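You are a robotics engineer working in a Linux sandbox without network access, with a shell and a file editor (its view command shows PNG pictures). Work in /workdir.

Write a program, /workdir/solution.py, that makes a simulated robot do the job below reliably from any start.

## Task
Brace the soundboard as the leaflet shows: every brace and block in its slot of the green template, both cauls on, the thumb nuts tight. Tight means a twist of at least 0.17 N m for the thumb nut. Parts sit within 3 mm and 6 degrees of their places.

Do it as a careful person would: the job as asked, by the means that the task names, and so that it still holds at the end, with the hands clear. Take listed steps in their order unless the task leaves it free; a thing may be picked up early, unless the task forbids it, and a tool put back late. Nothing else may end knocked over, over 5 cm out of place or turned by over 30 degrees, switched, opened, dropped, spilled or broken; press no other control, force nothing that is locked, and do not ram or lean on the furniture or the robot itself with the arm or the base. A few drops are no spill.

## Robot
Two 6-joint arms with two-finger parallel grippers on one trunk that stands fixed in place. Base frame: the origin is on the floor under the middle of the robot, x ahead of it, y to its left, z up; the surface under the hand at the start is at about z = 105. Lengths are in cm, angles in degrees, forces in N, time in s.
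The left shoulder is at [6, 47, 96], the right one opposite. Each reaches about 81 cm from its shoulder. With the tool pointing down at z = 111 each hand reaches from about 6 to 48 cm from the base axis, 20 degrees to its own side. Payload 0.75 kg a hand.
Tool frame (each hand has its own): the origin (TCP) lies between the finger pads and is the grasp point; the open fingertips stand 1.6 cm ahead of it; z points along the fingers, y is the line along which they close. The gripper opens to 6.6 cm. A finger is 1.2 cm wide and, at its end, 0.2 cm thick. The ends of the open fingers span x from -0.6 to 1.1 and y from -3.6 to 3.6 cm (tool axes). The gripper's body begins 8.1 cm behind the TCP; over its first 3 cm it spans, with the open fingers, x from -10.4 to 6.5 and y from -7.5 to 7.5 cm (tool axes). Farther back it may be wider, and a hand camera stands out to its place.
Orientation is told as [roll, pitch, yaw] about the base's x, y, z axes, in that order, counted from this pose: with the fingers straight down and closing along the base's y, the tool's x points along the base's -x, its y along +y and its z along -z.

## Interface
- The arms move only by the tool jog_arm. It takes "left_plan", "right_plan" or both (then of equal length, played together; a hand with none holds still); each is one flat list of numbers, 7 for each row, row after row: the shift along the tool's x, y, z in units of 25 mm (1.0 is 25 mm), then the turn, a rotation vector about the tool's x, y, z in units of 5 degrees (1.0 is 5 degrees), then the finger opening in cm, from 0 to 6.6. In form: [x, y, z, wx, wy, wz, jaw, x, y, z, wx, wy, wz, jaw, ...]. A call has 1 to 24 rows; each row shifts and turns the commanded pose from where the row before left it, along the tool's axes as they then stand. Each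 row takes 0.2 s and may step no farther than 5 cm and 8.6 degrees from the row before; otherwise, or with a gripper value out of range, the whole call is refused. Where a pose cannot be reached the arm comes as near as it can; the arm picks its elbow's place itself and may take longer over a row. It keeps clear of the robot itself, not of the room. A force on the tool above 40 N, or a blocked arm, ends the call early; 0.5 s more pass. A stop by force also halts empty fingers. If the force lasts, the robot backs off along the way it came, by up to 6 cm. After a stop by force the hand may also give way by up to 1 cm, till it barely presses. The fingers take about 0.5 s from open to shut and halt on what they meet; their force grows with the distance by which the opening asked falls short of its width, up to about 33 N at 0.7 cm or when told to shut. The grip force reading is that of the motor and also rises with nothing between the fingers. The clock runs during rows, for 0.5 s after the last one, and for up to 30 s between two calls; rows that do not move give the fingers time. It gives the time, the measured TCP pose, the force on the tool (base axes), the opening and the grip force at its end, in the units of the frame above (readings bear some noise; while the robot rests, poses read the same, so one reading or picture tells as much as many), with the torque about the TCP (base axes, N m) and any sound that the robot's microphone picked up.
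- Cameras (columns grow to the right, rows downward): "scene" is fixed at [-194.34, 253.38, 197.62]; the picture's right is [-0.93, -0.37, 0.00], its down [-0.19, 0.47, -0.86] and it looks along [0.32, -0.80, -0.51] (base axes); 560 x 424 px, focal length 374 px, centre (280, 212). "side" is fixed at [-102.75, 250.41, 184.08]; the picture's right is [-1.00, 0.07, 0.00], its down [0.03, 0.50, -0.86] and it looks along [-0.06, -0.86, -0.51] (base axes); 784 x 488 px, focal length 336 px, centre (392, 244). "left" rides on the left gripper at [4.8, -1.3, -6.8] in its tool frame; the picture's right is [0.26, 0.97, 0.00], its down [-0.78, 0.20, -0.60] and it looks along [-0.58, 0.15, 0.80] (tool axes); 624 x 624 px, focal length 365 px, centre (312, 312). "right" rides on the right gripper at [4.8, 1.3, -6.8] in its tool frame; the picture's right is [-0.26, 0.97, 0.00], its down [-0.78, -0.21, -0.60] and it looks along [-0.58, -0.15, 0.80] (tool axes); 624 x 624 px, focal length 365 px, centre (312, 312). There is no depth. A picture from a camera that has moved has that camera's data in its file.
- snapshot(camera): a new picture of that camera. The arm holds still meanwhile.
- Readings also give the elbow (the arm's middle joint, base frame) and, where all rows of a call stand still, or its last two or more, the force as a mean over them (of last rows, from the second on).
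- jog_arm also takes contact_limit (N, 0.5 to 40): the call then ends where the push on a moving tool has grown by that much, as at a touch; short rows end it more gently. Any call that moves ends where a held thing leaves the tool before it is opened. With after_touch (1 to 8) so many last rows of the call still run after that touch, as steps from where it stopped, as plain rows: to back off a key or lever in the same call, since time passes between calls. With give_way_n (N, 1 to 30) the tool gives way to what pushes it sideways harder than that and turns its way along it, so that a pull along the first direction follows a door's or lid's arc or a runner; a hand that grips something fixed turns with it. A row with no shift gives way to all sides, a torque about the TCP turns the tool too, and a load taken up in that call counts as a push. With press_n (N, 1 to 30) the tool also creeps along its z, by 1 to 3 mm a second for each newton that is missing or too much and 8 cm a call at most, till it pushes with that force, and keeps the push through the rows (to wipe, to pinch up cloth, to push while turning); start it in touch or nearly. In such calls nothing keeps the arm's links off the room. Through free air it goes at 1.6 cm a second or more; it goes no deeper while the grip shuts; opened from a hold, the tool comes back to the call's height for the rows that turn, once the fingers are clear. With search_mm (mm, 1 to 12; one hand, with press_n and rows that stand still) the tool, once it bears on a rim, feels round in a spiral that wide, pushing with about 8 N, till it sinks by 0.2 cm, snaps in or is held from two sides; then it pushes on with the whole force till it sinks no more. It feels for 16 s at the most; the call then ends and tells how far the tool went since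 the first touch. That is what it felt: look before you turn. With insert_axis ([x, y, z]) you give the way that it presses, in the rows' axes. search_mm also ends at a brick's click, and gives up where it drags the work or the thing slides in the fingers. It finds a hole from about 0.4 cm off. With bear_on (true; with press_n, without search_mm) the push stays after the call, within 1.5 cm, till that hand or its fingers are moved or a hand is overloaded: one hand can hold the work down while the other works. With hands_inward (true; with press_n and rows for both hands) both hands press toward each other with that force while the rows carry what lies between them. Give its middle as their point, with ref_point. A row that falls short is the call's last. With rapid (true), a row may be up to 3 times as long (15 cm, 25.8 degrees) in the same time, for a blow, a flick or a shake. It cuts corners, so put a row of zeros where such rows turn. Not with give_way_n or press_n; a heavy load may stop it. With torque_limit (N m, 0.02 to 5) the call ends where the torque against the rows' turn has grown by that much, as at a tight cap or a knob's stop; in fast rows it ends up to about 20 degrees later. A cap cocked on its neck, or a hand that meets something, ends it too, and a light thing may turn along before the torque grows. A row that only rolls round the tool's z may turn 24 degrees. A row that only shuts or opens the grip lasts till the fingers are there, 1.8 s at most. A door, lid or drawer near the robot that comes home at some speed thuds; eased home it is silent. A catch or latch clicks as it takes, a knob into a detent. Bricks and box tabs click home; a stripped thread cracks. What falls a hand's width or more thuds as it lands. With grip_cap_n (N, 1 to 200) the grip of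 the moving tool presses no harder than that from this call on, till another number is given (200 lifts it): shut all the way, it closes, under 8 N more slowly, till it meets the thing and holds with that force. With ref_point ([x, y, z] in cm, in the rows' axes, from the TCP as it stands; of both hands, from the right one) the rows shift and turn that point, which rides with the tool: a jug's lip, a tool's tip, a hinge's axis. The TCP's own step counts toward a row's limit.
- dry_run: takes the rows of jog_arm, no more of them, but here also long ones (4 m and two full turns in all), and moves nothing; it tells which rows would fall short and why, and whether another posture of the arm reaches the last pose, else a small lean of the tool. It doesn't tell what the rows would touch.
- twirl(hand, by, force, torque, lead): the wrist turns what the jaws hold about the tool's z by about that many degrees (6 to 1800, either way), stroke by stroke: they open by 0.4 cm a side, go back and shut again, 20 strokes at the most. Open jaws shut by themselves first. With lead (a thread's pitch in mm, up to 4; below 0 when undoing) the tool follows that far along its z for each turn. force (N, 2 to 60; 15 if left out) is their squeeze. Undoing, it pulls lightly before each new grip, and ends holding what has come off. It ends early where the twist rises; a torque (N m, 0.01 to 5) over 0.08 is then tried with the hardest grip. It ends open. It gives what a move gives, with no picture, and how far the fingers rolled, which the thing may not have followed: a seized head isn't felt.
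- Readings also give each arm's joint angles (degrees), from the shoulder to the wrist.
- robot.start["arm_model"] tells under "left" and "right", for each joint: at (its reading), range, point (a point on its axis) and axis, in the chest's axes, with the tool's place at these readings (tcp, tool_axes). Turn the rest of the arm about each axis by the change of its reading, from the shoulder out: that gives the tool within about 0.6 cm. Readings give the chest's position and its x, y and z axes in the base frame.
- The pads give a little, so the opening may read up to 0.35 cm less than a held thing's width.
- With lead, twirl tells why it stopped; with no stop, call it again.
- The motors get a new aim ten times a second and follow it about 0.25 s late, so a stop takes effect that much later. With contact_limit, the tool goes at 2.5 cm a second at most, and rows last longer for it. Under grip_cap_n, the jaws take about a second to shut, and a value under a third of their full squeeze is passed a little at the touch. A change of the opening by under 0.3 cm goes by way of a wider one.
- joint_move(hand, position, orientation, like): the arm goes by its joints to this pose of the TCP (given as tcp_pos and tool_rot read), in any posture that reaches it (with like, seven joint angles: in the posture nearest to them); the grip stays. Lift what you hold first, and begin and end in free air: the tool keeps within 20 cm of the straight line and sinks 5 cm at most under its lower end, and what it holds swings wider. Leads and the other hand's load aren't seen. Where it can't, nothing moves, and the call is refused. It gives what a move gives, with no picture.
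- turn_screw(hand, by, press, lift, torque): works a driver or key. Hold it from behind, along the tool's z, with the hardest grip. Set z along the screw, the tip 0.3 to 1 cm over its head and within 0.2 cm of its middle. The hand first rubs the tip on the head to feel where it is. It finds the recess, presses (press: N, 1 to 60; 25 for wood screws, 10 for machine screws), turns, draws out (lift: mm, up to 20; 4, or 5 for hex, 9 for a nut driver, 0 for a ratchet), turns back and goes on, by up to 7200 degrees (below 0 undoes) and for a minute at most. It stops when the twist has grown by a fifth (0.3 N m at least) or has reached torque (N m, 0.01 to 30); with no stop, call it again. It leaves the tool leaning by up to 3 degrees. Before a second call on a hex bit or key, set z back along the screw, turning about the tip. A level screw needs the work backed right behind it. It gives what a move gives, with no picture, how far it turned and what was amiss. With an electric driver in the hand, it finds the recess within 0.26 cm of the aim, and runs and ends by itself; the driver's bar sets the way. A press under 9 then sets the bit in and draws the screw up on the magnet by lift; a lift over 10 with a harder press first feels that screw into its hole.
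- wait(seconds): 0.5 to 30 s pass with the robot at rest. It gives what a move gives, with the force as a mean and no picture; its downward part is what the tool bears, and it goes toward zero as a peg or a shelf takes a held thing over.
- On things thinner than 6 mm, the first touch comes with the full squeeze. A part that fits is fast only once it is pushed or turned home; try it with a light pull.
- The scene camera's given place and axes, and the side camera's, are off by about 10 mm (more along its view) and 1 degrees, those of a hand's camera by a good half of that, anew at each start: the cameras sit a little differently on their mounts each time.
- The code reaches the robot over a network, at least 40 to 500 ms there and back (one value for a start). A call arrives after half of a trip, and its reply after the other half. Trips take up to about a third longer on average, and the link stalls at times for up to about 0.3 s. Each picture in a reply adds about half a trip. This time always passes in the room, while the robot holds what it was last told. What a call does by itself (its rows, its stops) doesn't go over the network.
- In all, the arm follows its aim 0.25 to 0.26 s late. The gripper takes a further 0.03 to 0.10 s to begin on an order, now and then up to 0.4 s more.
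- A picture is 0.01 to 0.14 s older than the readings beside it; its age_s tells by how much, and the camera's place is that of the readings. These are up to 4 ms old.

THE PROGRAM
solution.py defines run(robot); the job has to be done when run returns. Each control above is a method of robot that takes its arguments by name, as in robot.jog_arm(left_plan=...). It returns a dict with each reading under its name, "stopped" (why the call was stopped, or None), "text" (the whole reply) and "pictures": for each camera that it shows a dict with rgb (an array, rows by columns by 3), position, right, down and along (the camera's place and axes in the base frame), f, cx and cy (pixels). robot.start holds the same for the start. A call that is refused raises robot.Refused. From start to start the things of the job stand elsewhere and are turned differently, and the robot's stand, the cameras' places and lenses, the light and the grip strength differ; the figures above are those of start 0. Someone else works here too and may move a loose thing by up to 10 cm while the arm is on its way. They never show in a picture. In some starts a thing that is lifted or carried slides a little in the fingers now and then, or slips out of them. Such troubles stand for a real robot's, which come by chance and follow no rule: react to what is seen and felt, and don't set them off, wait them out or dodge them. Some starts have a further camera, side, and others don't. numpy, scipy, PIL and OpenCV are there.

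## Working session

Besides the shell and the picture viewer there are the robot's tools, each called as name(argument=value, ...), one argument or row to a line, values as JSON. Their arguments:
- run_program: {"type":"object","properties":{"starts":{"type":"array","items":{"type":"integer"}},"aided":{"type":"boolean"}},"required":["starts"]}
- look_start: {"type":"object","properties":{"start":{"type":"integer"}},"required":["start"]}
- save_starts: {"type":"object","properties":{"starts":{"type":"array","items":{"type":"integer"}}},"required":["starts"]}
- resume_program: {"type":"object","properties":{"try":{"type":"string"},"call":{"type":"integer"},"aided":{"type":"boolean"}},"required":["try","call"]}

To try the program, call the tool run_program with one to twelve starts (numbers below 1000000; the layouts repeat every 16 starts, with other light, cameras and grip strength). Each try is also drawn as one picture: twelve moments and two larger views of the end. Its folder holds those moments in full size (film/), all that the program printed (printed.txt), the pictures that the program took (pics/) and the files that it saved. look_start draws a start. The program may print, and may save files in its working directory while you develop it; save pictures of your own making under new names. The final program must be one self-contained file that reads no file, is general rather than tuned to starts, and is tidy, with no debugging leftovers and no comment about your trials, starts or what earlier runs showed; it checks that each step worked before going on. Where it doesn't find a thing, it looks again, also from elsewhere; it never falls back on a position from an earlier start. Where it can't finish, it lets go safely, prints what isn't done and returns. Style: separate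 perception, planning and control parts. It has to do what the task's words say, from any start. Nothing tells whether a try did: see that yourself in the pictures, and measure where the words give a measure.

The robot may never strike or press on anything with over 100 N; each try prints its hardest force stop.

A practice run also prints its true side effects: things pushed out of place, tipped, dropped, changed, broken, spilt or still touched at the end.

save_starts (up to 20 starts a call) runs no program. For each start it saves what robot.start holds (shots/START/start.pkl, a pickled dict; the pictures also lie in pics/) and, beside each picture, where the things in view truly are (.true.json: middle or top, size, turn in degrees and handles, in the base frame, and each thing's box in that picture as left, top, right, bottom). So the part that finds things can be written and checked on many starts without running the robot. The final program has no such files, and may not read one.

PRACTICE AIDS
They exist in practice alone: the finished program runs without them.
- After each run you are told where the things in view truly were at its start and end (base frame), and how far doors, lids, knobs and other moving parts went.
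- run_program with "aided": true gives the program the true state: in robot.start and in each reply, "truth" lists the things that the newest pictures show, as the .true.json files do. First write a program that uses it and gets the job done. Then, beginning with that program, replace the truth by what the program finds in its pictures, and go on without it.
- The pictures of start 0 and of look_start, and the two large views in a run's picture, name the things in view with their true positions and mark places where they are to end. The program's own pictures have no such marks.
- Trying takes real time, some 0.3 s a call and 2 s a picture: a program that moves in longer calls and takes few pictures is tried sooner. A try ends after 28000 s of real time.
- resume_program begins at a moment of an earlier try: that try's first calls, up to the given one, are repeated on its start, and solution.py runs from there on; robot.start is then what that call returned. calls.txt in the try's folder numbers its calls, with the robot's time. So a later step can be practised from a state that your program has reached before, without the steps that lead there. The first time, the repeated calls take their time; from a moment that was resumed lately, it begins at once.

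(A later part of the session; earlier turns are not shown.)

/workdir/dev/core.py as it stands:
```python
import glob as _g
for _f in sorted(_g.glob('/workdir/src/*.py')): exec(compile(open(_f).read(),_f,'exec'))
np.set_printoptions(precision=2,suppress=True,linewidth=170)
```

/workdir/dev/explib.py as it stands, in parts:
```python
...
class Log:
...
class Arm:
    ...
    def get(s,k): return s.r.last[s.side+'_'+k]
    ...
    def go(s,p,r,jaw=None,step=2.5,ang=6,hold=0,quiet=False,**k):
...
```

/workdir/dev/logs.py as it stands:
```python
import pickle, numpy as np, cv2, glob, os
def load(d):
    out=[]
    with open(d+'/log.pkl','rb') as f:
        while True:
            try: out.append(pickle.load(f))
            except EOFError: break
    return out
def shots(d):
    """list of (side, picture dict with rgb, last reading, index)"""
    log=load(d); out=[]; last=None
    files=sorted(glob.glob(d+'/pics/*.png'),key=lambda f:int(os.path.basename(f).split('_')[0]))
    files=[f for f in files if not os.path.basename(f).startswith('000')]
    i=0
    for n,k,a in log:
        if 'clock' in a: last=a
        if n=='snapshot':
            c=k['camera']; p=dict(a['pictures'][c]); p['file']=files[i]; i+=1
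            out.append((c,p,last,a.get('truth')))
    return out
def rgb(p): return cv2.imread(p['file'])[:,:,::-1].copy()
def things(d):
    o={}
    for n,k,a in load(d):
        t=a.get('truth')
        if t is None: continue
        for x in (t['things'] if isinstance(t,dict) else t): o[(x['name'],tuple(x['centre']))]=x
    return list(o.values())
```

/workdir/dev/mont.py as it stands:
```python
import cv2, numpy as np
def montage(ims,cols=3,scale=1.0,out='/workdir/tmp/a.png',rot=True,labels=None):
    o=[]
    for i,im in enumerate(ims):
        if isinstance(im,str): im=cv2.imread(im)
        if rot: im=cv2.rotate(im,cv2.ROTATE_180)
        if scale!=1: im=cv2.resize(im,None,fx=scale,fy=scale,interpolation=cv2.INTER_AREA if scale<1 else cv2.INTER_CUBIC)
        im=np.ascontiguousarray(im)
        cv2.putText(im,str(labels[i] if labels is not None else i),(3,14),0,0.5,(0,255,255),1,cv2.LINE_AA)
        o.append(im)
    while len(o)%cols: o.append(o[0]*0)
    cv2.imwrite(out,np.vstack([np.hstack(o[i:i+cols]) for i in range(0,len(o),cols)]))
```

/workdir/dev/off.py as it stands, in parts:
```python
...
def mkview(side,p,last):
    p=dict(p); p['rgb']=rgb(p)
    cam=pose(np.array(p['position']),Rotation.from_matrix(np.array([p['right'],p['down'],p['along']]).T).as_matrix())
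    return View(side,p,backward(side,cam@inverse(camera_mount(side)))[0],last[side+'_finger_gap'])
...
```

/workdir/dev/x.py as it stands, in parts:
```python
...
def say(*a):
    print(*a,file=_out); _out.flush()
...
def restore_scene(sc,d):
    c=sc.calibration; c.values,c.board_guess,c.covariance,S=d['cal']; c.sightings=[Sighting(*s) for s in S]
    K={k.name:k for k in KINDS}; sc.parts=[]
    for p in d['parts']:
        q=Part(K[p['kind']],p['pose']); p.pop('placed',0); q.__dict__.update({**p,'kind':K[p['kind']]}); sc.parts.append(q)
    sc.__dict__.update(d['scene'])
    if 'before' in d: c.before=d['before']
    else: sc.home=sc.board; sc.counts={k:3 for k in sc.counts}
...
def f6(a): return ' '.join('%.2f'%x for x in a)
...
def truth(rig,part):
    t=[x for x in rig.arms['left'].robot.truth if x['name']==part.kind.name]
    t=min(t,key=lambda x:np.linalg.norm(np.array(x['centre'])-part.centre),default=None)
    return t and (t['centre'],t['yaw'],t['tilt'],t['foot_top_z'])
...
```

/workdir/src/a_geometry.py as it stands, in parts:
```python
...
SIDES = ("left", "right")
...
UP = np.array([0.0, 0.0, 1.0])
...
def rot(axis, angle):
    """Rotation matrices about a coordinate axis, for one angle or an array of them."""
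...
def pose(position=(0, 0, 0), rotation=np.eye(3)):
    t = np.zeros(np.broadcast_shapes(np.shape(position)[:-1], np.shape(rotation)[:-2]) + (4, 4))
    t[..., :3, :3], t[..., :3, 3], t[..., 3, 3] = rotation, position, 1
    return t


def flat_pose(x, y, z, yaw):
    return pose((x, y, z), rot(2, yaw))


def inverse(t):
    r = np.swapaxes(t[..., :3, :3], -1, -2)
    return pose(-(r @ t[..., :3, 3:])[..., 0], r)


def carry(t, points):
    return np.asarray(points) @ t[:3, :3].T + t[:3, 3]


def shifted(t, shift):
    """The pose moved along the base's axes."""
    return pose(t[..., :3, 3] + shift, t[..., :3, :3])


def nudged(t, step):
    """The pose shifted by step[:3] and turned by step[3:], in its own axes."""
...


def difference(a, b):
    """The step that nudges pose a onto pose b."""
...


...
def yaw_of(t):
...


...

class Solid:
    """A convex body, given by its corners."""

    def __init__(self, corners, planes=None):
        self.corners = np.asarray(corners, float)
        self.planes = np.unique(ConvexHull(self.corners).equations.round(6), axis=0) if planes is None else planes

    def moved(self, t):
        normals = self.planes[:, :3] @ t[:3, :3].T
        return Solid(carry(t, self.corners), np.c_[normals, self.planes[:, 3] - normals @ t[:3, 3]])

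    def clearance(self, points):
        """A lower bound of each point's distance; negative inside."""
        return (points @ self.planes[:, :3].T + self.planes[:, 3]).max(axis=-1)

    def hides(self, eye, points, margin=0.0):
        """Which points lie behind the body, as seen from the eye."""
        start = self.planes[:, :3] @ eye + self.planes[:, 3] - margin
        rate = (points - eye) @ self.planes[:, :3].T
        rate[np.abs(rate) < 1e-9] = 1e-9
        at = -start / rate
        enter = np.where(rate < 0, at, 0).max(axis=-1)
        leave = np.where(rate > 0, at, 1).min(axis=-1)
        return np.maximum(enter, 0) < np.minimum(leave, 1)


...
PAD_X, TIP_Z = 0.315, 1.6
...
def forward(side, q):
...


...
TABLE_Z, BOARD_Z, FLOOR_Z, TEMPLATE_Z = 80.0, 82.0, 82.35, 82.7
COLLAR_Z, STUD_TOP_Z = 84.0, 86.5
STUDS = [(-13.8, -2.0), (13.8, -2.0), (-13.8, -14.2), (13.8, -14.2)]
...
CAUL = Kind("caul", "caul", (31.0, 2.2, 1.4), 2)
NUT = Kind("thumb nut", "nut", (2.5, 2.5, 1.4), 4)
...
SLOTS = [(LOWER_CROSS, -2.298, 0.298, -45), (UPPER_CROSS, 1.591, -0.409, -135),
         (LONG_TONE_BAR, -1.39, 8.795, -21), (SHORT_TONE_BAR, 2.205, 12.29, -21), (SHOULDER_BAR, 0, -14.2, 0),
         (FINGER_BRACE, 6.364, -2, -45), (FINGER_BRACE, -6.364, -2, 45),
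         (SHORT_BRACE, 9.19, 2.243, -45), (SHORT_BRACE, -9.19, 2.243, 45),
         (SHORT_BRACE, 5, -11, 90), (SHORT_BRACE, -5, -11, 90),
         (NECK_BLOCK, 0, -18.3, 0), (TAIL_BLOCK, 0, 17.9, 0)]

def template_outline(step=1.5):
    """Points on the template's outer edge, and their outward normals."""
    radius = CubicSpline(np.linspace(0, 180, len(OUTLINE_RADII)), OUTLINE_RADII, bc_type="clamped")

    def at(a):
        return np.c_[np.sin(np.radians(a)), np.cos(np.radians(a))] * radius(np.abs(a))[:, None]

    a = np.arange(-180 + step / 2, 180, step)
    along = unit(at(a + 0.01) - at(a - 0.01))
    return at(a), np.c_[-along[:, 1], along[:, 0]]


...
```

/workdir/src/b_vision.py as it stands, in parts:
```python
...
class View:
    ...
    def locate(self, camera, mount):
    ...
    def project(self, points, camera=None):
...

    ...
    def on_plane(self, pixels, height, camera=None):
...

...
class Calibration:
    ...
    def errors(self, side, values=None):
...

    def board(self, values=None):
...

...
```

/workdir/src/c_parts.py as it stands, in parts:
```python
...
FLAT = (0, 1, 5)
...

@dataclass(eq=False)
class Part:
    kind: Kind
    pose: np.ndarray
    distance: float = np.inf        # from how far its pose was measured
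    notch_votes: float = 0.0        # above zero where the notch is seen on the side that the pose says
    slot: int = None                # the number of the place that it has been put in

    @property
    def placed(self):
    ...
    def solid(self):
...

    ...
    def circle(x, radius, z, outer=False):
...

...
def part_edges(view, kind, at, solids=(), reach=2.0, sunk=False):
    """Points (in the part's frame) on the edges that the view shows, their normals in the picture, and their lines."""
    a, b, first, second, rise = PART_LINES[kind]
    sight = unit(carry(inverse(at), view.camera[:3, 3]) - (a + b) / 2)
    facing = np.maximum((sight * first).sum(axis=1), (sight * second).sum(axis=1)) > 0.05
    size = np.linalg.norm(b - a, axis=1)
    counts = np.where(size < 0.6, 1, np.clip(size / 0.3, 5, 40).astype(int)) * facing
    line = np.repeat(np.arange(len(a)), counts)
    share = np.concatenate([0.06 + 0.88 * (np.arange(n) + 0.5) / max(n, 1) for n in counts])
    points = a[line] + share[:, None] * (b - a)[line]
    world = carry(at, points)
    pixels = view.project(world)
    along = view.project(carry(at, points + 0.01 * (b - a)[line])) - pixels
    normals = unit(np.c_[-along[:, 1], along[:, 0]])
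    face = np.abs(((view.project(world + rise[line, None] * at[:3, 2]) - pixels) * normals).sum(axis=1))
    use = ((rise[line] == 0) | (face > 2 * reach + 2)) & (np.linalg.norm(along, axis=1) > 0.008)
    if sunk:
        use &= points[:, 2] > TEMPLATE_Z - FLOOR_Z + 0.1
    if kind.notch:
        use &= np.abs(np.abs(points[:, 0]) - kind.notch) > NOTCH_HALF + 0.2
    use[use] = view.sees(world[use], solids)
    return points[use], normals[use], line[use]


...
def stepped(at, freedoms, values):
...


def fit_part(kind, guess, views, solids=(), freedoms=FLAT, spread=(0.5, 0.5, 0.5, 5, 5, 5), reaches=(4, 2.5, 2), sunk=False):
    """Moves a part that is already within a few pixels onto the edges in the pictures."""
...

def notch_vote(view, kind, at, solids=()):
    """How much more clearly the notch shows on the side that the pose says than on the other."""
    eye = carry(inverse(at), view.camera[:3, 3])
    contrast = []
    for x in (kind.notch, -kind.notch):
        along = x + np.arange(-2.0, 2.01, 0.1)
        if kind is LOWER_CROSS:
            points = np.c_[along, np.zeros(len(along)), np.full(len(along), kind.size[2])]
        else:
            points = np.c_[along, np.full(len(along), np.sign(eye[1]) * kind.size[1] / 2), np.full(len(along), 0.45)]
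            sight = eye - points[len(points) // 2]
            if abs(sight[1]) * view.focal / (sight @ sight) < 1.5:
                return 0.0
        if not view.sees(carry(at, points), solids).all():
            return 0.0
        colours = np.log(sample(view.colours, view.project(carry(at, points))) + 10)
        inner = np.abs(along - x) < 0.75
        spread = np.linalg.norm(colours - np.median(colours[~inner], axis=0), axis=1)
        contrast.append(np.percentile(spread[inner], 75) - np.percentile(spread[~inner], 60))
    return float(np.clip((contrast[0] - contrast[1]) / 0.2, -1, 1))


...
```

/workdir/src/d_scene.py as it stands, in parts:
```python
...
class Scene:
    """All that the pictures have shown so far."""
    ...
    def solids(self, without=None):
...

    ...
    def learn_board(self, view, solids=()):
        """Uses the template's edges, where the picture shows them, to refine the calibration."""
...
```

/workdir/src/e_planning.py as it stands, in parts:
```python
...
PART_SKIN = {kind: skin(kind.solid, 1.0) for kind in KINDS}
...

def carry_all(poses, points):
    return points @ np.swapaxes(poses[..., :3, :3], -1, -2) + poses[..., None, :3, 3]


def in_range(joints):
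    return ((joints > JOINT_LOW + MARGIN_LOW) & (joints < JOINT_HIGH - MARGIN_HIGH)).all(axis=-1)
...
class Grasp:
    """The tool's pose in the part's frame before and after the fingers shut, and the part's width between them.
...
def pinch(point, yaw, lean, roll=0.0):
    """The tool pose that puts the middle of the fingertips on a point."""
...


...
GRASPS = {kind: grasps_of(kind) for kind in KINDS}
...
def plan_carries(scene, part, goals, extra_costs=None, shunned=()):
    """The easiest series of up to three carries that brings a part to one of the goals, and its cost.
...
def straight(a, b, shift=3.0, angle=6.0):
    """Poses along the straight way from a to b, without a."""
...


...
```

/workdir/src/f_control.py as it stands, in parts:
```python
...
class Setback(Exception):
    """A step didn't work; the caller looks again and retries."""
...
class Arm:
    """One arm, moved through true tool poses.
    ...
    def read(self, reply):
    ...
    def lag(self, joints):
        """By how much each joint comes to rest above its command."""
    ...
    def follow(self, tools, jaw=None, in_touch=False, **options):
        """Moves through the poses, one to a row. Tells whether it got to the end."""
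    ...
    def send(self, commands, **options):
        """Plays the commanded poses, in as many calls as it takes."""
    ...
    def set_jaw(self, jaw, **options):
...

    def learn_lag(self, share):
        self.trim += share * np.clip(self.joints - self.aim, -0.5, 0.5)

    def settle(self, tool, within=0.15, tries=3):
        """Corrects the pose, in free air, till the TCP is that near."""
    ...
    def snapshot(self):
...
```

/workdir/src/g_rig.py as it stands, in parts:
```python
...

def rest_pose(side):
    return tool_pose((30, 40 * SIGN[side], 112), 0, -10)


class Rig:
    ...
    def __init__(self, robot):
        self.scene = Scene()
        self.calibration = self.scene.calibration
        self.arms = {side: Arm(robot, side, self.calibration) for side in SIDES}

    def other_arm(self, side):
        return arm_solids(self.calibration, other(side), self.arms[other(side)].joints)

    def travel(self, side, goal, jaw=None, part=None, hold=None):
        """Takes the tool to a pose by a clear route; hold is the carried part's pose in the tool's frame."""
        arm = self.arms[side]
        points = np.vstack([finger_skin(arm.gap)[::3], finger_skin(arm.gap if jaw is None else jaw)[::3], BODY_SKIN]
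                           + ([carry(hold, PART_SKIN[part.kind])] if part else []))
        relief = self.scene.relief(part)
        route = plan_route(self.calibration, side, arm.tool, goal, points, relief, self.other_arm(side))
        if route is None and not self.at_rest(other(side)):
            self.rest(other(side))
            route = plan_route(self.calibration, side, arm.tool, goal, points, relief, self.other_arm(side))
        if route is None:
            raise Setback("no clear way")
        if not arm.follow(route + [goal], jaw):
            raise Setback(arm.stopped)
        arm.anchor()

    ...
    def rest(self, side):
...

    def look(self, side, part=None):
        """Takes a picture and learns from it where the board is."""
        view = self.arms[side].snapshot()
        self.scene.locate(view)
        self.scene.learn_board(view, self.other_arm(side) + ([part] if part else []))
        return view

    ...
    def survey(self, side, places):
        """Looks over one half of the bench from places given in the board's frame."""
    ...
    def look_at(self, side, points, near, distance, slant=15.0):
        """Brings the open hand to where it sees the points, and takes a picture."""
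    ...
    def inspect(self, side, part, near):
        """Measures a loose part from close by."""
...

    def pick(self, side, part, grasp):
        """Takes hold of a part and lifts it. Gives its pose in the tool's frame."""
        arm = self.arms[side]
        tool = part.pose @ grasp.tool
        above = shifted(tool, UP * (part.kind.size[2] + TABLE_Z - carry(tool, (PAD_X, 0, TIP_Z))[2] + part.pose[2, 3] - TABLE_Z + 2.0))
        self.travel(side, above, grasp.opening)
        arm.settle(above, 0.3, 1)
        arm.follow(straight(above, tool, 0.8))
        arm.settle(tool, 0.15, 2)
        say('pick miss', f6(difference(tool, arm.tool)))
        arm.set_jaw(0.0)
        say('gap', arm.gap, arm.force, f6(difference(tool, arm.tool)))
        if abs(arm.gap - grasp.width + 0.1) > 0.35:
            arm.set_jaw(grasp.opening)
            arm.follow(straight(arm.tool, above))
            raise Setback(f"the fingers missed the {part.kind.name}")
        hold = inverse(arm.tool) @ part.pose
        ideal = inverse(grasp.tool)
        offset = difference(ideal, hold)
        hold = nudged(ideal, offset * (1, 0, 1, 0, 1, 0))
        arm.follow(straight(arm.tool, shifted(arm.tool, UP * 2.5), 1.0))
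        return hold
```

View /workdir/tmp/a.png

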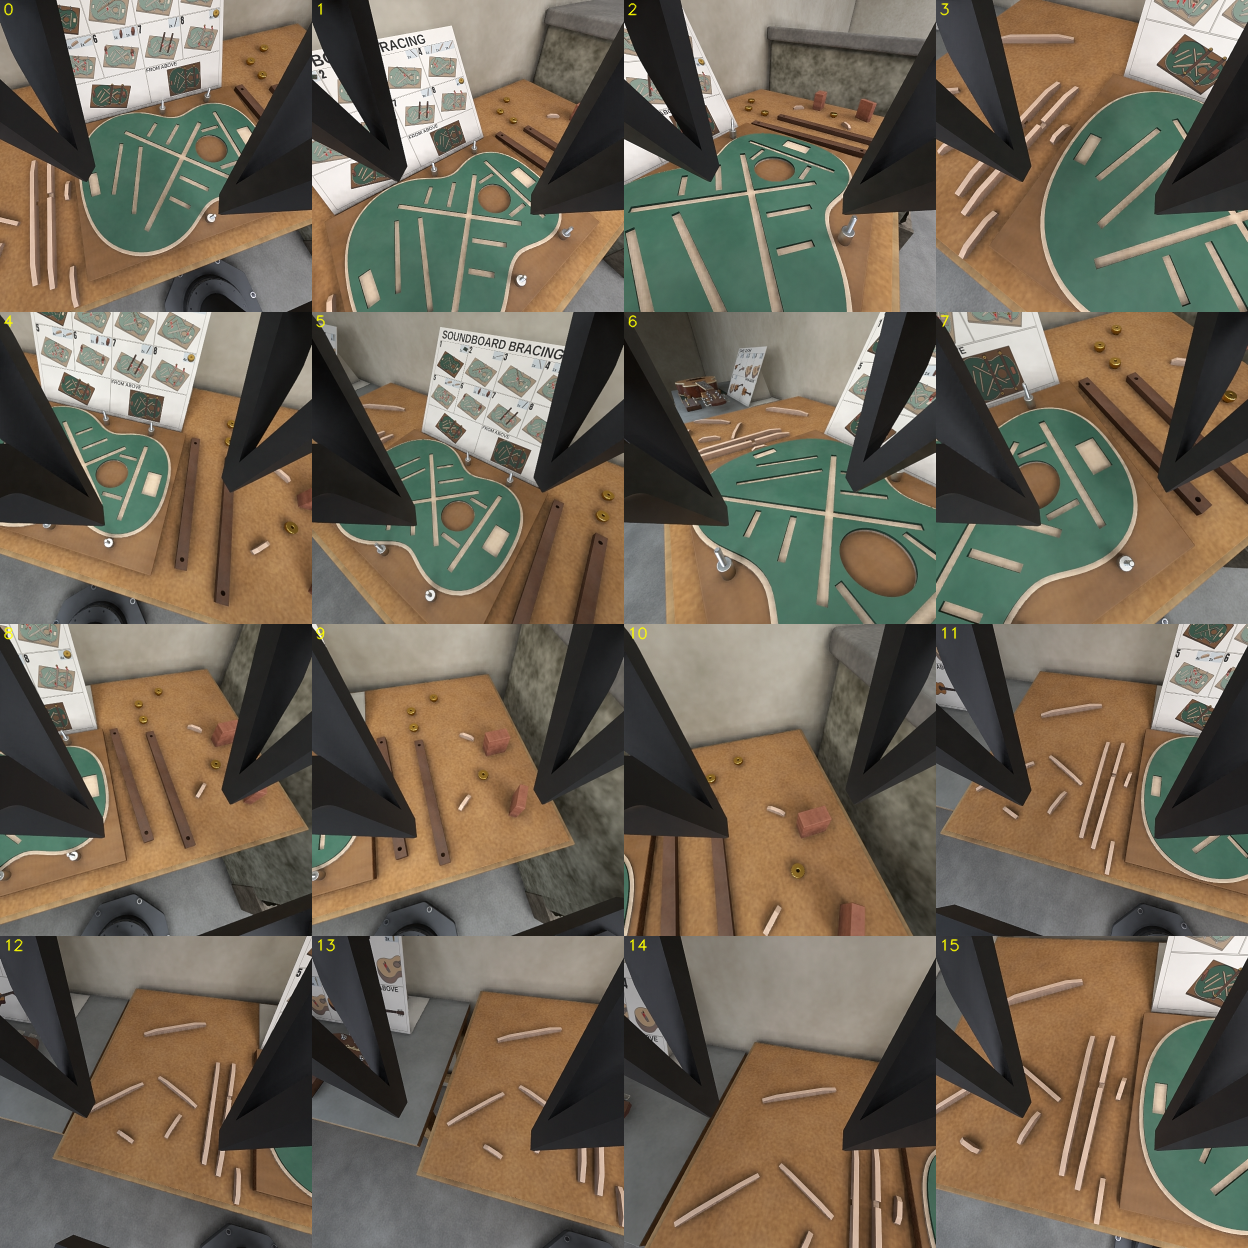

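```bash
cd /workdir; python - <<'EOF'
import re
def sub(f,a,b,n=1):
    s=open(f).read(); assert s.count(a)>=1,(f,a); open(f,'w').write(s.replace(a,b,n))
# places
sub('src/a_geometry.py','''

def template_outline(step=1.5):''','''
# Every place that takes a part, in the leaflet's order: the slots, then the cauls, then the nuts.
PLACES = ([(kind, flat_pose(x, y, FLOOR_Z, yaw)) for kind, x, y, yaw in SLOTS]
          + [(CAUL, flat_pose(0, y, COLLAR_Z, 0)) for _, y in STUDS[::2]]
          + [(NUT, flat_pose(x, y, COLLAR_Z + CAUL.size[2], 0)) for x, y in STUDS])


def template_outline(step=1.5):''')
sub('src/a_geometry.py','''def shifted(t, shift):''','''def carry_all(poses, points):
    return points @ np.swapaxes(poses[..., :3, :3], -1, -2) + poses[..., None, :3, 3]


def shifted(t, shift):''')
sub('src/e_planning.py','''def carry_all(poses, points):
    return points @ np.swapaxes(poses[..., :3, :3], -1, -2) + poses[..., None, :3, 3]


''','')
sub('src/a_geometry.py','''

class Solid:''','''

def laid_flat(t, height):
    return flat_pose(*t[:2, 3], height, yaw_of(t))


class Solid:''')
sub('src/c_parts.py','np.clip(size / 0.3, 5, 40)','np.maximum(size / 0.25, 5)')
sub('src/c_parts.py','''def notch_vote(''','''def search_part(kind, guess, view, freedoms, extents, solids=(), sunk=False):
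    """The pose, within so much of the guess, whose edges the picture shows most clearly."""
    grid = np.array(list(itertools.product(np.linspace(-1, 1, 9), repeat=len(freedoms))))
    for shrink, blur in ((1.0, 2.5), (0.3, 1.2)):
        points, normals, _ = part_edges(view, kind, guess, solids, 2.0, sunk)
        if len(points) < 8:
            break
        poses = stepped(guess, freedoms, grid * extents * shrink)
        columns, rows = np.moveaxis(np.clip(view.project(carry_all(poses, points)), 0, view.size - 1).astype(int), -1, 0)
        down, right = np.gradient(cv2.GaussianBlur(view.colours, (0, 0), blur), axis=(0, 1))
        strength = blur * np.linalg.norm(right[rows, columns] * normals[:, :1] + down[rows, columns] * normals[:, 1:], axis=-1)
        score = np.tanh(strength * (view.near_finger[rows, columns] == 0) / 14).mean(axis=1)
        guess = poses[(score * (1 - 0.03 * shrink * (grid ** 2).sum(axis=1))).argmax()]
    return guess


def notch_vote(''')
s=open('src/g_rig.py').read()
s=s[:s.index('    def pick(')].rstrip()+'\n'
s=s.replace('''        self.arms = {side: Arm(robot, side, self.calibration) for side in SIDES}
''','''        self.arms = {side: Arm(robot, side, self.calibration) for side in SIDES}
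        self.loads = dict.fromkeys(SIDES)
''')
s=s.replace('''    def travel(self, side, goal, jaw=None, part=None, hold=None):
        """Takes the tool to a pose by a clear route; hold is the carried part's pose in the tool's frame."""
        arm = self.arms[side]
''','''    def travel(self, side, goal, jaw=None):
        """Takes the tool, and what it holds, to a pose by a clear route."""
        arm, load = self.arms[side], self.loads[side]
''').replace('''                           + ([carry(hold, PART_SKIN[part.kind])] if part else []))
        relief = self.scene.relief(part)
''','''                           + ([carry(load.hold, PART_SKIN[load.part.kind])] if load else []))
        relief = self.scene.relief(load and load.part)
''').replace('''    def look(self, side, part=None):
        """Takes a picture and learns from it where the board is."""
        view = self.arms[side].snapshot()
        self.scene.locate(view)
        self.scene.learn_board(view, self.other_arm(side) + ([part] if part else []))
''','''    def look(self, side):
        """Takes a picture and learns from it where the board is."""
        view, load = self.arms[side].snapshot(), self.loads[side]
        self.scene.locate(view)
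        if load:
            load.part.pose = view.tool @ load.hold
        self.scene.learn_board(view, self.other_arm(side))
''').replace('''def rest_pose(side):''','''@dataclass
class Load:
    """A part in a hand, and its pose in the tool's frame."""
    part: Part
    grasp: Grasp
    hold: np.ndarray


def rest_pose(side):''')
open('src/g_rig.py','w').write(s)
EOF
cat > src/h_hands.py <<'EOF'


IN_PADS = (0, 2, 4)


class Hands(Rig):
    """Takes parts up, sets them down and fits them into their places."""

    def confirm(self, side, part):
        """Checks, from just above, that the part is still there, and refines its pose."""
        view, others = self.look(side), self.scene.solids(part)
        span = min(6.0, np.degrees(0.8 / part.kind.size[0]))
        found = search_part(part.kind, part.pose, view, FLAT, (0.4, 0.4, span), others)
        fit = fit_part(part.kind, found, [view], others, spread=(0.15, 0.3, 0, 0, 0, span))
        say('confirm', fit and (f6(difference(part.pose, fit.pose)), f6(fit.errors), round(fit.agreement, 2)))
        if not fit or fit.agreement < 0.45:
            raise Setback(f"the {part.kind.name} isn't where it was")
        step = difference(part.pose, fit.pose)
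        step[0] *= 0.1 ** 2 / (0.1 ** 2 + (3 * fit.errors[0]) ** 2)
        part.pose = nudged(part.pose, step)

    def pick(self, side, part, grasp):
        """Takes hold of a part and lifts it a little."""
        arm = self.arms[side]
        rise = UP * (part.kind.size[2] - carry(grasp.tool, (PAD_X, 0, TIP_Z))[2] + 1.8)
        self.travel(side, shifted(part.pose @ grasp.tool, rise), grasp.opening)
        self.confirm(side, part)
        tool = part.pose @ grasp.tool
        arm.settle(shifted(tool, rise * 0.7), 0.25, 1)
        arm.follow(straight(shifted(tool, rise * 0.7), tool, 0.8))
        arm.settle(tool, 0.15, 2)
        miss = difference(tool, arm.tool)
        if np.linalg.norm(miss[:3]) < 0.5:
            arm.set_jaw(0.0)
        say('pick miss', f6(miss), 'gap', arm.gap, 'after', f6(difference(tool, arm.tool)))
        if not -0.4 < arm.gap - grasp.width < 0.15:
            arm.set_jaw(grasp.opening)
            arm.follow(straight(arm.tool, shifted(tool, rise)))
            raise Setback(f"the fingers missed the {part.kind.name}")
        tip = carry(inverse(part.pose) @ arm.tool, (PAD_X, 0, TIP_Z)) - carry(grasp.tool, (PAD_X, 0, TIP_Z))
        pitch = difference(tool, arm.tool)[4]
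        along = grasp.held[:3, :3] @ np.diag([1, 0, 1]) @ grasp.held[:3, :3].T
        held = shifted(grasp.held, along @ tip) @ pose((PAD_X, 0, TIP_Z)) @ pose(rotation=rot(1, pitch)) @ pose((-PAD_X, 0, -TIP_Z))
        self.loads[side] = Load(part, grasp, inverse(held))
        part.slot = None
        if not arm.follow(straight(arm.tool, shifted(arm.tool, UP * 1.5), 0.75)):
            raise Setback(arm.stopped)

    def check_hold(self, side):
        """Measures how the part sits in the fingers."""
        load, view = self.loads[side], self.look(side)
        kind, guess = load.part.kind, view.tool @ load.hold
        crosswise = abs(load.hold[1, 0]) > 0.7 and kind is not NUT
        in_pads = (1, 2, 3) if crosswise else (0, 1, 2) if kind is NUT else IN_PADS
        spread = np.array([0.04, 0.04, 0.08, 0.4, 0.4, 0.3])
        spread[in_pads[0]] = 0.12
        fit = fit_part(kind, guess, [view], (), range(6), spread)
        found = search_part(kind, guess, view, in_pads, (0.8, 0.5, 0.5 if kind is NUT else 6))
        slid = fit_part(kind, found, [view], (), range(6), spread * 2)
        say('hold', *[f and '[%s | %s | %.2f]' % (f6(difference(guess, f.pose)), f6(f.errors), f.agreement) for f in (fit, slid)])
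        if slid and slid.agreement > (fit.agreement if fit else 0) + 0.15:
            fit = slid
        if fit and fit.agreement > 0.4:
            load.hold = inverse(view.tool) @ fit.pose

    def bring(self, side, goal, height):
        """Carries the held part to that height over its goal."""
        self.travel(side, shifted(goal, UP * height) @ inverse(self.loads[side].hold))

    def offset(self, side, goal):
        """The held part's pose against its goal, as the joints tell it."""
        return difference(goal, self.arms[side].tool @ self.loads[side].hold)

    def lower(self, side, goal, top, bottom, sway=(0.0, 0.0), rows=20):
        """Lowers the held part over its goal, swaying it lengthwise and sideways so that it finds its way in."""
        beat = 2 * np.pi * np.arange(1, rows + 1)
        steps = np.c_[sway[0] * np.sin(beat / 9), sway[1] * np.sin(beat / 4), np.linspace(top, bottom, rows)]
        steps = np.vstack([steps, (0, 0, bottom)])
        if not self.arms[side].follow(goal @ pose(steps) @ inverse(self.loads[side].hold), in_touch=True):
            raise Setback(self.arms[side].stopped)
        return self.offset(side, goal)

    def release(self, side):
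        """Lets go of the held part where it is, and lifts the fingers off it."""
        arm, load = self.arms[side], self.loads[side]
        tool = arm.tool
        load.part.pose = tool @ load.hold
        arm.relax()
        arm.set_jaw(load.grasp.opening)
        self.loads[side] = None
        rise = load.part.kind.size[2] - carry(inverse(load.hold), (PAD_X, 0, TIP_Z))[2] + 1.0
        arm.follow(straight(tool, shifted(tool, UP * rise), 0.8))

    def put_down(self, side, goal):
        part = self.loads[side].part
        self.bring(side, goal, 1.2)
        self.check_hold(side)
        left = self.lower(side, goal, 1.0, -0.25, rows=5)
        say('put', f6(left))
        self.release(side)
        part.pose, part.distance = laid_flat(part.pose, goal[2, 3]), np.inf

    def seat(self, side, place, ledges):
        """Fits the held part into a place (board's frame), past ledges at these heights over it."""
        arm = self.arms[side]
        self.bring(side, self.scene.board @ place, ledges[0] + 1.2)
        self.check_hold(side)
        goal = self.scene.board @ place
        arm.follow([shifted(goal, UP * (ledges[0] + h)) @ inverse(self.loads[side].hold) for h in (0.7, 0.3)])
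        arm.learn_lag(0.5)
        for ledge in ledges:
            for sway in ((0.25, 0.3), (0.4, 0.3), (0.55, 0.45)):
                left = self.lower(side, goal, ledge + 0.05, ledge - 0.45, sway)
                say('ledge', ledge, f6(left), arm.force)
                if left[2] < ledge - 0.2:
                    break
        left = self.lower(side, goal, min(left[2], 0.8), -0.35, (0.15, 0.15), 9)
        say('press', f6(left), arm.force)
        return left
EOF
python - <<'EOF'
f='/workdir/src/f_control.py'
s=open(f).read()
s=s.replace('''    def learn_lag(self''','''    def relax(self):
        """Takes the push out of the command, so that the hand stays put when it lets go."""
        leads = []
        for rising in (True, False):
            self.rising = np.full(6, rising)
            leads.append(self.lag(self.joints))
        self.aim = self.joints
        return self.send([forward(self.side, self.joints - np.mean(leads, axis=0))])

    def learn_lag(self''')
open(f,'w').write(s)
EOF
cat > solution.py <<'EOF'
import sys; sys.path.insert(0,'/workdir/dev')
exec(open('/workdir/dev/core.py').read()); exec(open('/workdir/dev/x.py').read())
def run(robot):
    r=Log(robot); rig=Hands(r); sc=rig.scene; restore(rig,'/workdir/runs/011_start0/survey.pkl')
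    L,R=rig.arms['left'],rig.arms['right']
    rig.rest('left')
    for n in (14,13):
        kind,place=PLACES[n]; G=sc.board@place
        c,cost,p=min([(*plan_carries(sc,p,[G,G@HALF_TURN]),p) for p in sc.parts if p.kind is kind and not p.placed],key=lambda x:x[1])
        say(n,[(x.side,x.grasp.cost) for x in c],cost); c=c[0]
        rig.inspect(c.side,p,p.pose@c.grasp.tool); say('truth',truth(rig,p),f6(p.centre))
        rig.pick(c.side,p,c.grasp)
        rig.seat(c.side,inverse(sc.board)@c.goal,[2.5]); rig.release(c.side); p.slot=n
        v=rig.look_at(c.side,p.solid.corners,rig.arms[c.side].tool,30,25); say('truth',truth(rig,p),f6(p.centre))
        f=fit_part(kind,p.pose,[v],(),range(6)); say('fit',f and (f6(difference(c.goal,f.pose)),f6(f.errors),f.agreement))
    dump(rig,'cauls')
    kind,place=PLACES[17]; G=sc.board@place
    p=min([p for p in sc.parts if p.kind is NUT],key=lambda p:p.pose[0,3])
    rig.inspect('right',p,pinch(p.centre,0,0)); p.pose=flat_pose(*p.pose[:3,3],0)
    g=[g for g in GRASPS[NUT] if g.cost==0][0]
    rig.pick('right',p,g)
    G=G@flat_pose(0,0,0,50)
    rig.bring('right',G,2.3); rig.check_hold('right')
    dump(rig,'nut')
EOF
cat >> dev/x.py <<'EOF'
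_dump,_restore=dump,restore
def dump(rig,name):
    _dump(rig,name); d=pickle.load(open(name+'.pkl','rb'))
    d['loads']={s:l and (rig.scene.parts.index(l.part),l.grasp.__dict__,l.hold) for s,l in rig.loads.items()}
    pickle.dump(d,open(name+'.pkl','wb'))
def restore(rig,f):
    _restore(rig,f); d=pickle.load(open(f,'rb'))
    for s,l in d.get('loads',{}).items(): rig.loads[s]=l and Load(rig.scene.parts[l[0]],Grasp(**l[1]),l[2])
EOF
cd /workdir/tmp && python -c "
import sys; sys.path.insert(0,'/workdir/dev')
exec(open('/workdir/solution.py').read()); print('ok')"
```

```text
ok
```

resume_program(
  try="011_start0",
  call=38,
  aided=true,
)

```text
start 0: the program ran to its end; ended at 133 s after 50 calls; force stops 0; side effects: br nut0 is still touched; picture: runs/017_start0/film.png
truly, at the start (base frame, cm): lower cross brace middle [47.8, 35.2, 80.8], turned -3.0 degrees; upper cross brace middle [48.3, 38.6, 80.8], turned -1.0 degrees; long tone bar middle [45.5, 61.2, 80.6], turned -46.0 degrees; short tone bar middle [50.5, 47.2, 80.6], turned -120.0 degrees; shoulder bar middle [70.7, 51.8, 80.8], turned -65.0 degrees; finger brace middle [33.4, 32.3, 80.6], turned 0.0 degrees; short brace middle [37.1, 55.8, 80.6], turned -110.0 degrees; finger brace middle [41.9, 46.2, 80.6], turned -20.0 degrees; short brace middle [51.3, 31.6, 80.6], turned -9.0 degrees; neck block middle [56.5, -46.7, 83.0], turned -179.0 degrees; tail block middle [40.1, -46.1, 83.2], turned -122.0 degrees; walnut caul middle [51.1, -19.4, 80.7], turned 4.0 degrees; walnut caul middle [47.9, -28.0, 80.7], turned 1.0 degrees; thumb nut middle [49.3, -41.4, 80.7], turned -39.0 degrees; bracing board middle [50.0, 7.0, 83.3], turned -90.0 degrees
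truly, at the end (base frame, cm): lower cross brace middle [47.8, 35.2, 80.8], turned -3.0 degrees; upper cross brace middle [48.3, 38.6, 80.8], turned -1.0 degrees; long tone bar middle [45.5, 61.2, 80.6], turned -46.0 degrees; short tone bar middle [50.5, 47.2, 80.6], turned -120.0 degrees; shoulder bar middle [70.7, 51.8, 80.8], turned -65.0 degrees; finger brace middle [41.9, 46.2, 80.6], turned -20.0 degrees; short brace middle [51.3, 31.6, 80.6], turned -9.0 degrees; neck block middle [56.5, -46.7, 83.0], turned -179.0 degrees; tail block middle [40.1, -46.1, 83.2], turned -122.0 degrees; walnut caul middle [50.0, 5.5, 84.6], turned 0.0 degrees; walnut caul middle [50.0, -6.7, 84.6], turned 0.0 degrees; thumb nut middle [35.9, -6.8, 88.2], turned 6.0 degrees; bracing board middle [50.0, 7.0, 83.3], turned -90.0 degrees; leaflet middle [77.9, 7.0, 93.3], turned -90.0 degrees
```

```bash
cd /workdir/runs/017_start0; cat notes.txt; cd ../../dev; python -c "
from mont import *
import glob
f=sorted(glob.glob('../runs/017_start0/pics/*.png')); f=[x for x in f if '/000' not in x]
print([x[-14:] for x in f]); montage(f[-12:],4,0.5)
"
```

```text
14 [('right', np.float64(0.25))] 3.8709541126637523
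truth None 47.22 -28.27 80.70
confirm ('-0.14 0.01 0.00 0.00 0.00 0.05', '0.04 0.00 0.00 0.00 0.00 0.05', np.float64(0.78))
pick miss 0.00 -0.03 -0.03 0.33 0.03 -0.16 gap 2.1 after 0.00 0.01 -0.06 0.46 0.03 -0.06
hold [0.02 0.01 -0.02 -0.02 0.20 -0.05 | 0.11 0.01 0.02 0.28 0.13 0.06 | 0.97] [0.11 0.01 -0.02 -0.11 0.29 -0.09 | 0.20 0.01 0.02 0.35 0.21 0.09 | 0.98]
ledge 2.5 -0.01 -0.09 1.87 -0.31 0.15 -0.10 [ 7.2  7.8 -2.3]
press 0.02 0.06 -0.12 0.06 -0.06 0.08 [ 5.9  6.9 -0.7]
truth None 49.45 -6.88 84.58
fit ('0.05 -0.01 -0.19 1.58 -0.50 0.25', '0.08 0.09 0.18 2.40 0.53 0.12', np.float64(0.8445945945945946))
13 [('right', np.float64(2.6267361111111116))] 8.198070400782864
truth None 50.42 -19.68 80.70
confirm ('0.17 0.05 0.00 0.00 0.00 -0.11', '0.08 0.00 0.00 0.00 0.00 0.04', np.float64(0.86))
pick miss -0.06 -0.02 0.01 -0.05 0.08 -0.00 gap 2.14 after -0.16 -0.10 0.05 0.43 -0.01 0.24
hold [0.02 0.02 -0.01 -0.03 -0.11 0.08 | 0.12 0.01 0.02 0.38 0.09 0.07 | 0.94] [0.08 0.08 0.07 -0.16 -0.61 0.42 | 0.23 0.02 0.03 0.77 0.15 0.11 | 0.91]
ledge 2.5 -0.04 0.01 2.41 0.31 0.04 -0.10 [ 6.6 12.4 -0.9]
ledge 2.5 -0.13 -0.11 1.52 -0.35 0.58 -0.06 [11.7 19.1 -2.4]
press -0.05 0.05 -0.07 0.39 0.01 -0.05 [ 8.5 16.4 -0.5]
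truth None 49.39 5.30 84.63
fit ('0.07 0.08 -0.17 1.42 -0.20 -0.05', '0.07 0.06 0.09 2.36 0.24 0.06', np.float64(0.8866666666666667))
DUMP cauls call 78 clock 119.1
confirm ('-0.06 0.02 0.00 0.00 0.00 4.48', '0.01 0.01 0.00 0.00 0.00 6.00', np.float64(0.5))
pick miss 0.12 0.04 -0.06 0.16 0.11 -0.07 gap 2.35 after 0.12 0.03 -0.03 0.16 0.02 -0.07
hold [0.03 -0.01 -0.13 0.04 0.23 0.00 | 0.03 0.02 0.06 0.39 0.39 0.30 | 0.29] [0.17 -0.09 -0.48 -0.03 0.14 0.00 | 0.05 0.03 0.07 0.73 0.74 0.60 | 0.47]
DUMP nut call 88 clock 133.0
['s/048_left.png', '/051_right.png', '/054_right.png', '/062_right.png', '/072_right.png', '/074_right.png', '/077_right.png', '/085_right.png', '/096_right.png', '/099_right.png', '/101_right.png', '/108_right.png']
```

View /workdir/tmp/a.png

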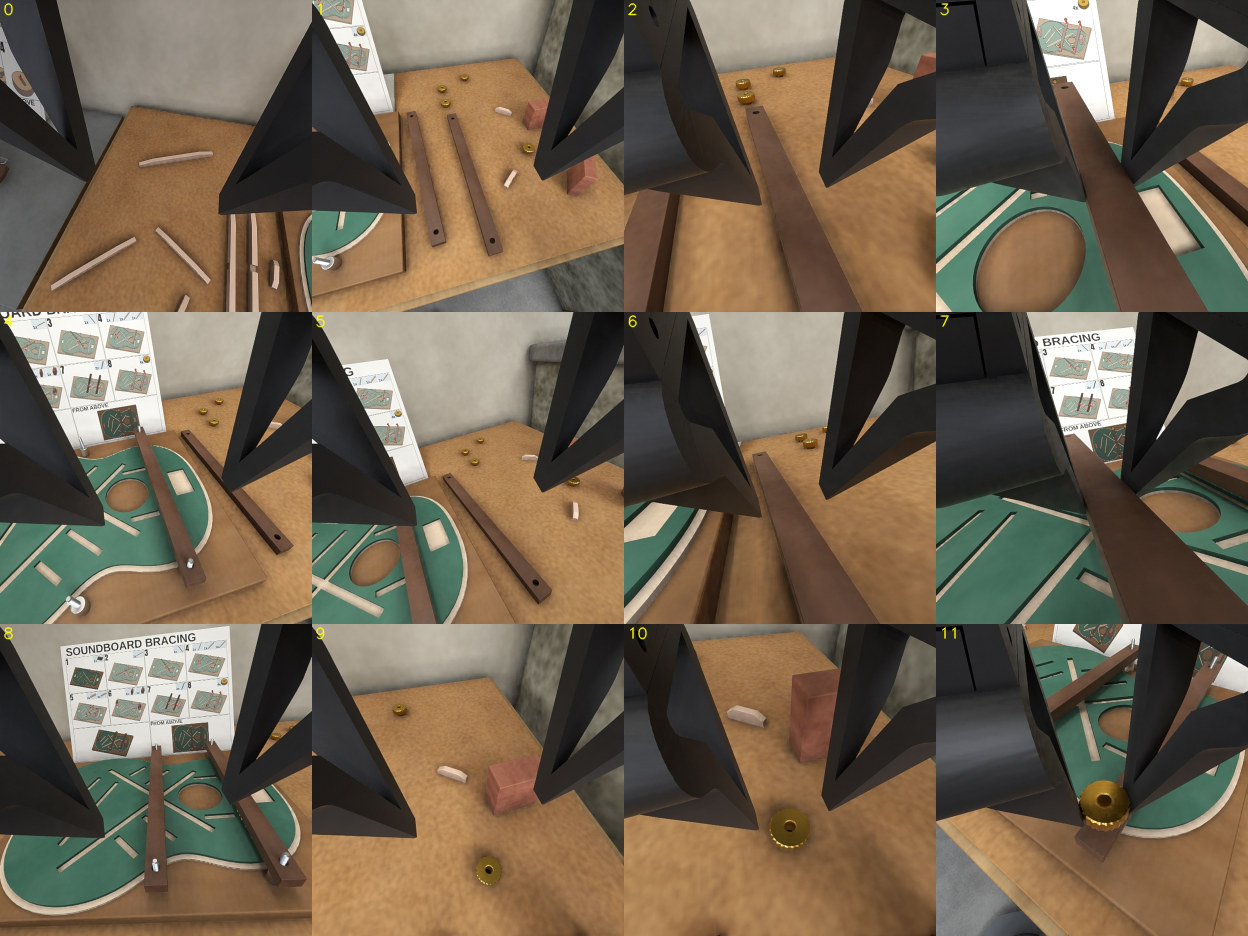

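```bash
cd /workdir/dev; cat > t_nut.py <<'EOF'
from off import *
from mont import *
import pickle
d='../runs/017_start0'
import os; os.chdir('/workdir/tmp'); exec(open('/workdir/dev/x.py').read()); os.chdir('/workdir/dev')
sc=Scene(); restore_scene(sc,pickle.load(open(d+'/nut.pkl','rb')))
log=load(d); import glob
files=sorted(glob.glob(d+'/pics/*.png'))
snaps=[]; last=None
for n,k,a in log:
    if 'clock' in a: last=a
    if n=='snapshot': snaps.append((k['camera'],a['pictures'][k['camera']],last))
ims=[]
for (side,p,last),f,c in zip(snaps[-3:],files[-3:],[(268,132),(292,214),(288,262)]):
    im=cv2.imread(f); ims.append(cv2.resize(im[c[1]-70:c[1]+70,c[0]-70:c[0]+70],None,fx=3,fy=3,interpolation=cv2.INTER_CUBIC))
im=cv2.imread(files[-10]); ims.append(cv2.resize(im[380:520,300:440],None,fx=3,fy=3,interpolation=cv2.INTER_CUBIC))
im=cv2.imread(files[-4]); ims.append(cv2.resize(im[80:220,240:380],None,fx=3,fy=3,interpolation=cv2.INTER_CUBIC))
im=cv2.imread(files[-4]); ims.append(cv2.resize(im[80:220,0:140],None,fx=3,fy=3,interpolation=cv2.INTER_CUBIC))
montage(ims,3)
EOF
python t_nut.py
```

```text
(no output)
```

View /workdir/tmp/a.png

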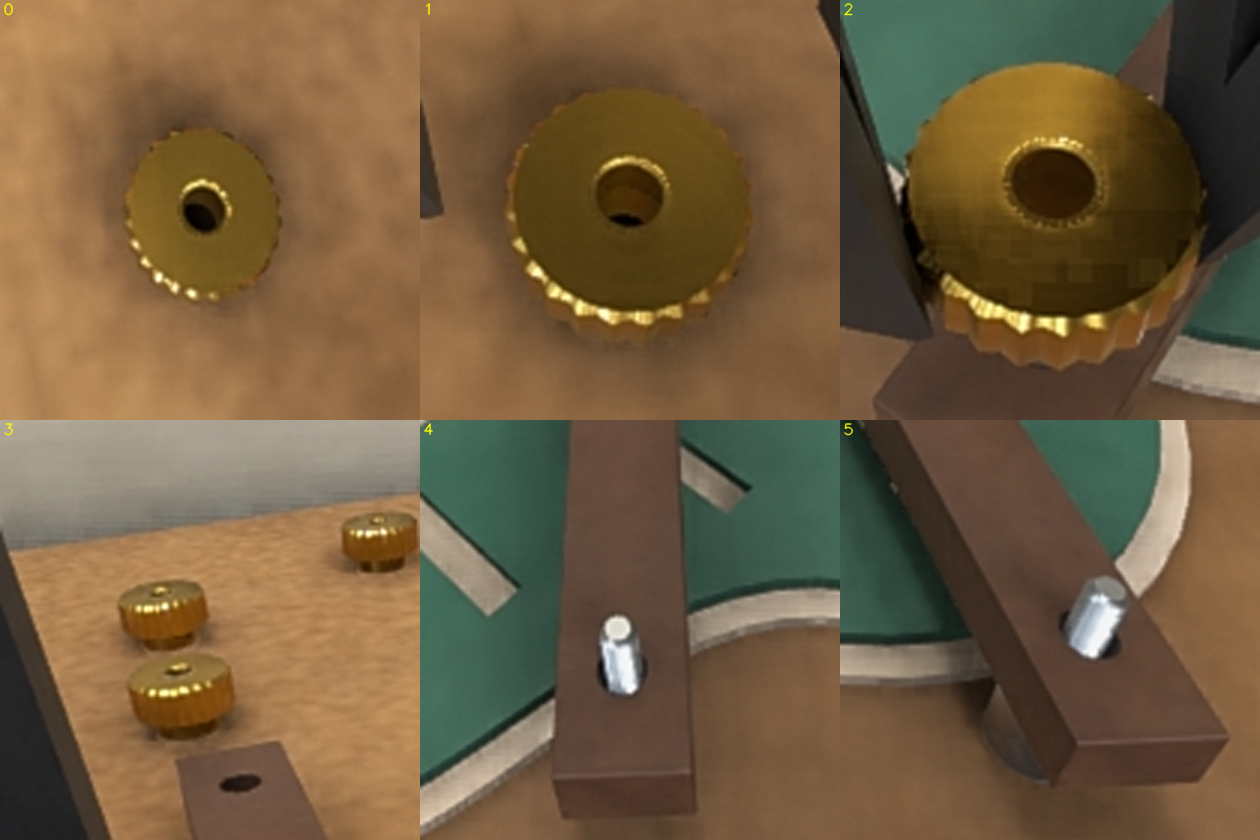

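```bash
cd /workdir/dev; cat > rv.py <<'EOF'
"""views of a finished run, located with a dumped calibration"""
from off import *
from mont import *
import pickle,glob,os
_c=os.getcwd(); os.chdir('/workdir/tmp'); exec(open('/workdir/dev/x.py').read()); os.chdir(_c)
def run_views(d,pk,which=None):
    sc=Scene(); restore_scene(sc,pickle.load(open(d+'/'+pk+'.pkl','rb')))
    files=sorted(glob.glob(d+'/pics/*.png'),key=lambda f:int(os.path.basename(f).split('_')[0])); snaps=[]; last=None
    for n,k,a in load(d):
        if 'clock' in a: last=a
        if n=='snapshot': snaps.append((k['camera'],dict(a['pictures'][k['camera']]),last))
    V=[]
    for i,((side,p,last),f) in enumerate(zip(snaps,files[-len(snaps):])):
        if which is not None and i not in which and i-len(snaps) not in which: continue
        p['file']=f; v=mkview(side,p,last); sc.locate(v); v.file=f; V.append(v)
    return sc,V
def draw(v,kind,at,im=None,col=(255,0,0),k=1,**kw):
    im=cv2.resize(v.rgb[:,:,::-1],None,fx=k,fy=k,interpolation=cv2.INTER_CUBIC) if im is None else im
    pts=part_edges(v,kind,at,**kw)[0]
    for q in v.project(carry(at,pts)): cv2.circle(im,tuple(np.round(q*k-.5).astype(int)),1,col,-1)
    return im
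def crop(im,c,h,k=1):
    x,y=np.round(np.array(c)*k).astype(int); h=int(h*k); im=cv2.copyMakeBorder(im,h,h,h,h,0); x=np.clip(x,0,im.shape[1]-2*h); y=np.clip(y,0,im.shape[0]-2*h)
    return im[y:y+2*h,x:x+2*h]
EOF
cat > t_nut.py <<'EOF'
from rv import *
sc,V=run_views('../runs/017_start0','nut')
nut=min([p for p in sc.parts if p.kind is NUT and p.on_bench],key=lambda p:p.pose[0,3]); print(nut.pose[:3,3])
def ring(v,c,r,z,im,k,col):
    a=np.linspace(0,6.283,40); P=np.c_[c[0]+r*np.cos(a),c[1]+r*np.sin(a),z+0*a]
    for q in v.project(P): cv2.circle(im,tuple(np.round(q*k-.5).astype(int)),1,col,-1)
ims=[]
for v,px,k,h in ((V[-2],(291.5,221.5),4,55),(V[-3],(270.5,132.5),4,55),(V[1],(444,417),8,27.5)):
    c=v.on_plane(np.array([px]),81.4)[0]; print(c)
    im=cv2.resize(v.rgb[:,:,::-1],None,fx=k,fy=k,interpolation=cv2.INTER_CUBIC)
    for r,z,col in ((1.13,81.4,(255,0,0)),(.3,81.4,(255,0,0)),(1.2,80.6,(0,255,0)),(.7,80,(0,0,255))): ring(v,c,r,z,im,k,col)
    ims.append(crop(im,px,h,k))
montage(ims,3)
EOF
python t_nut.py
```

```text
[ 67.67 -27.35  80.  ]
[ 48.54 -41.66  81.4 ]
[ 48.51 -41.64  81.4 ]
[ 65.67 -23.06  81.4 ]
```

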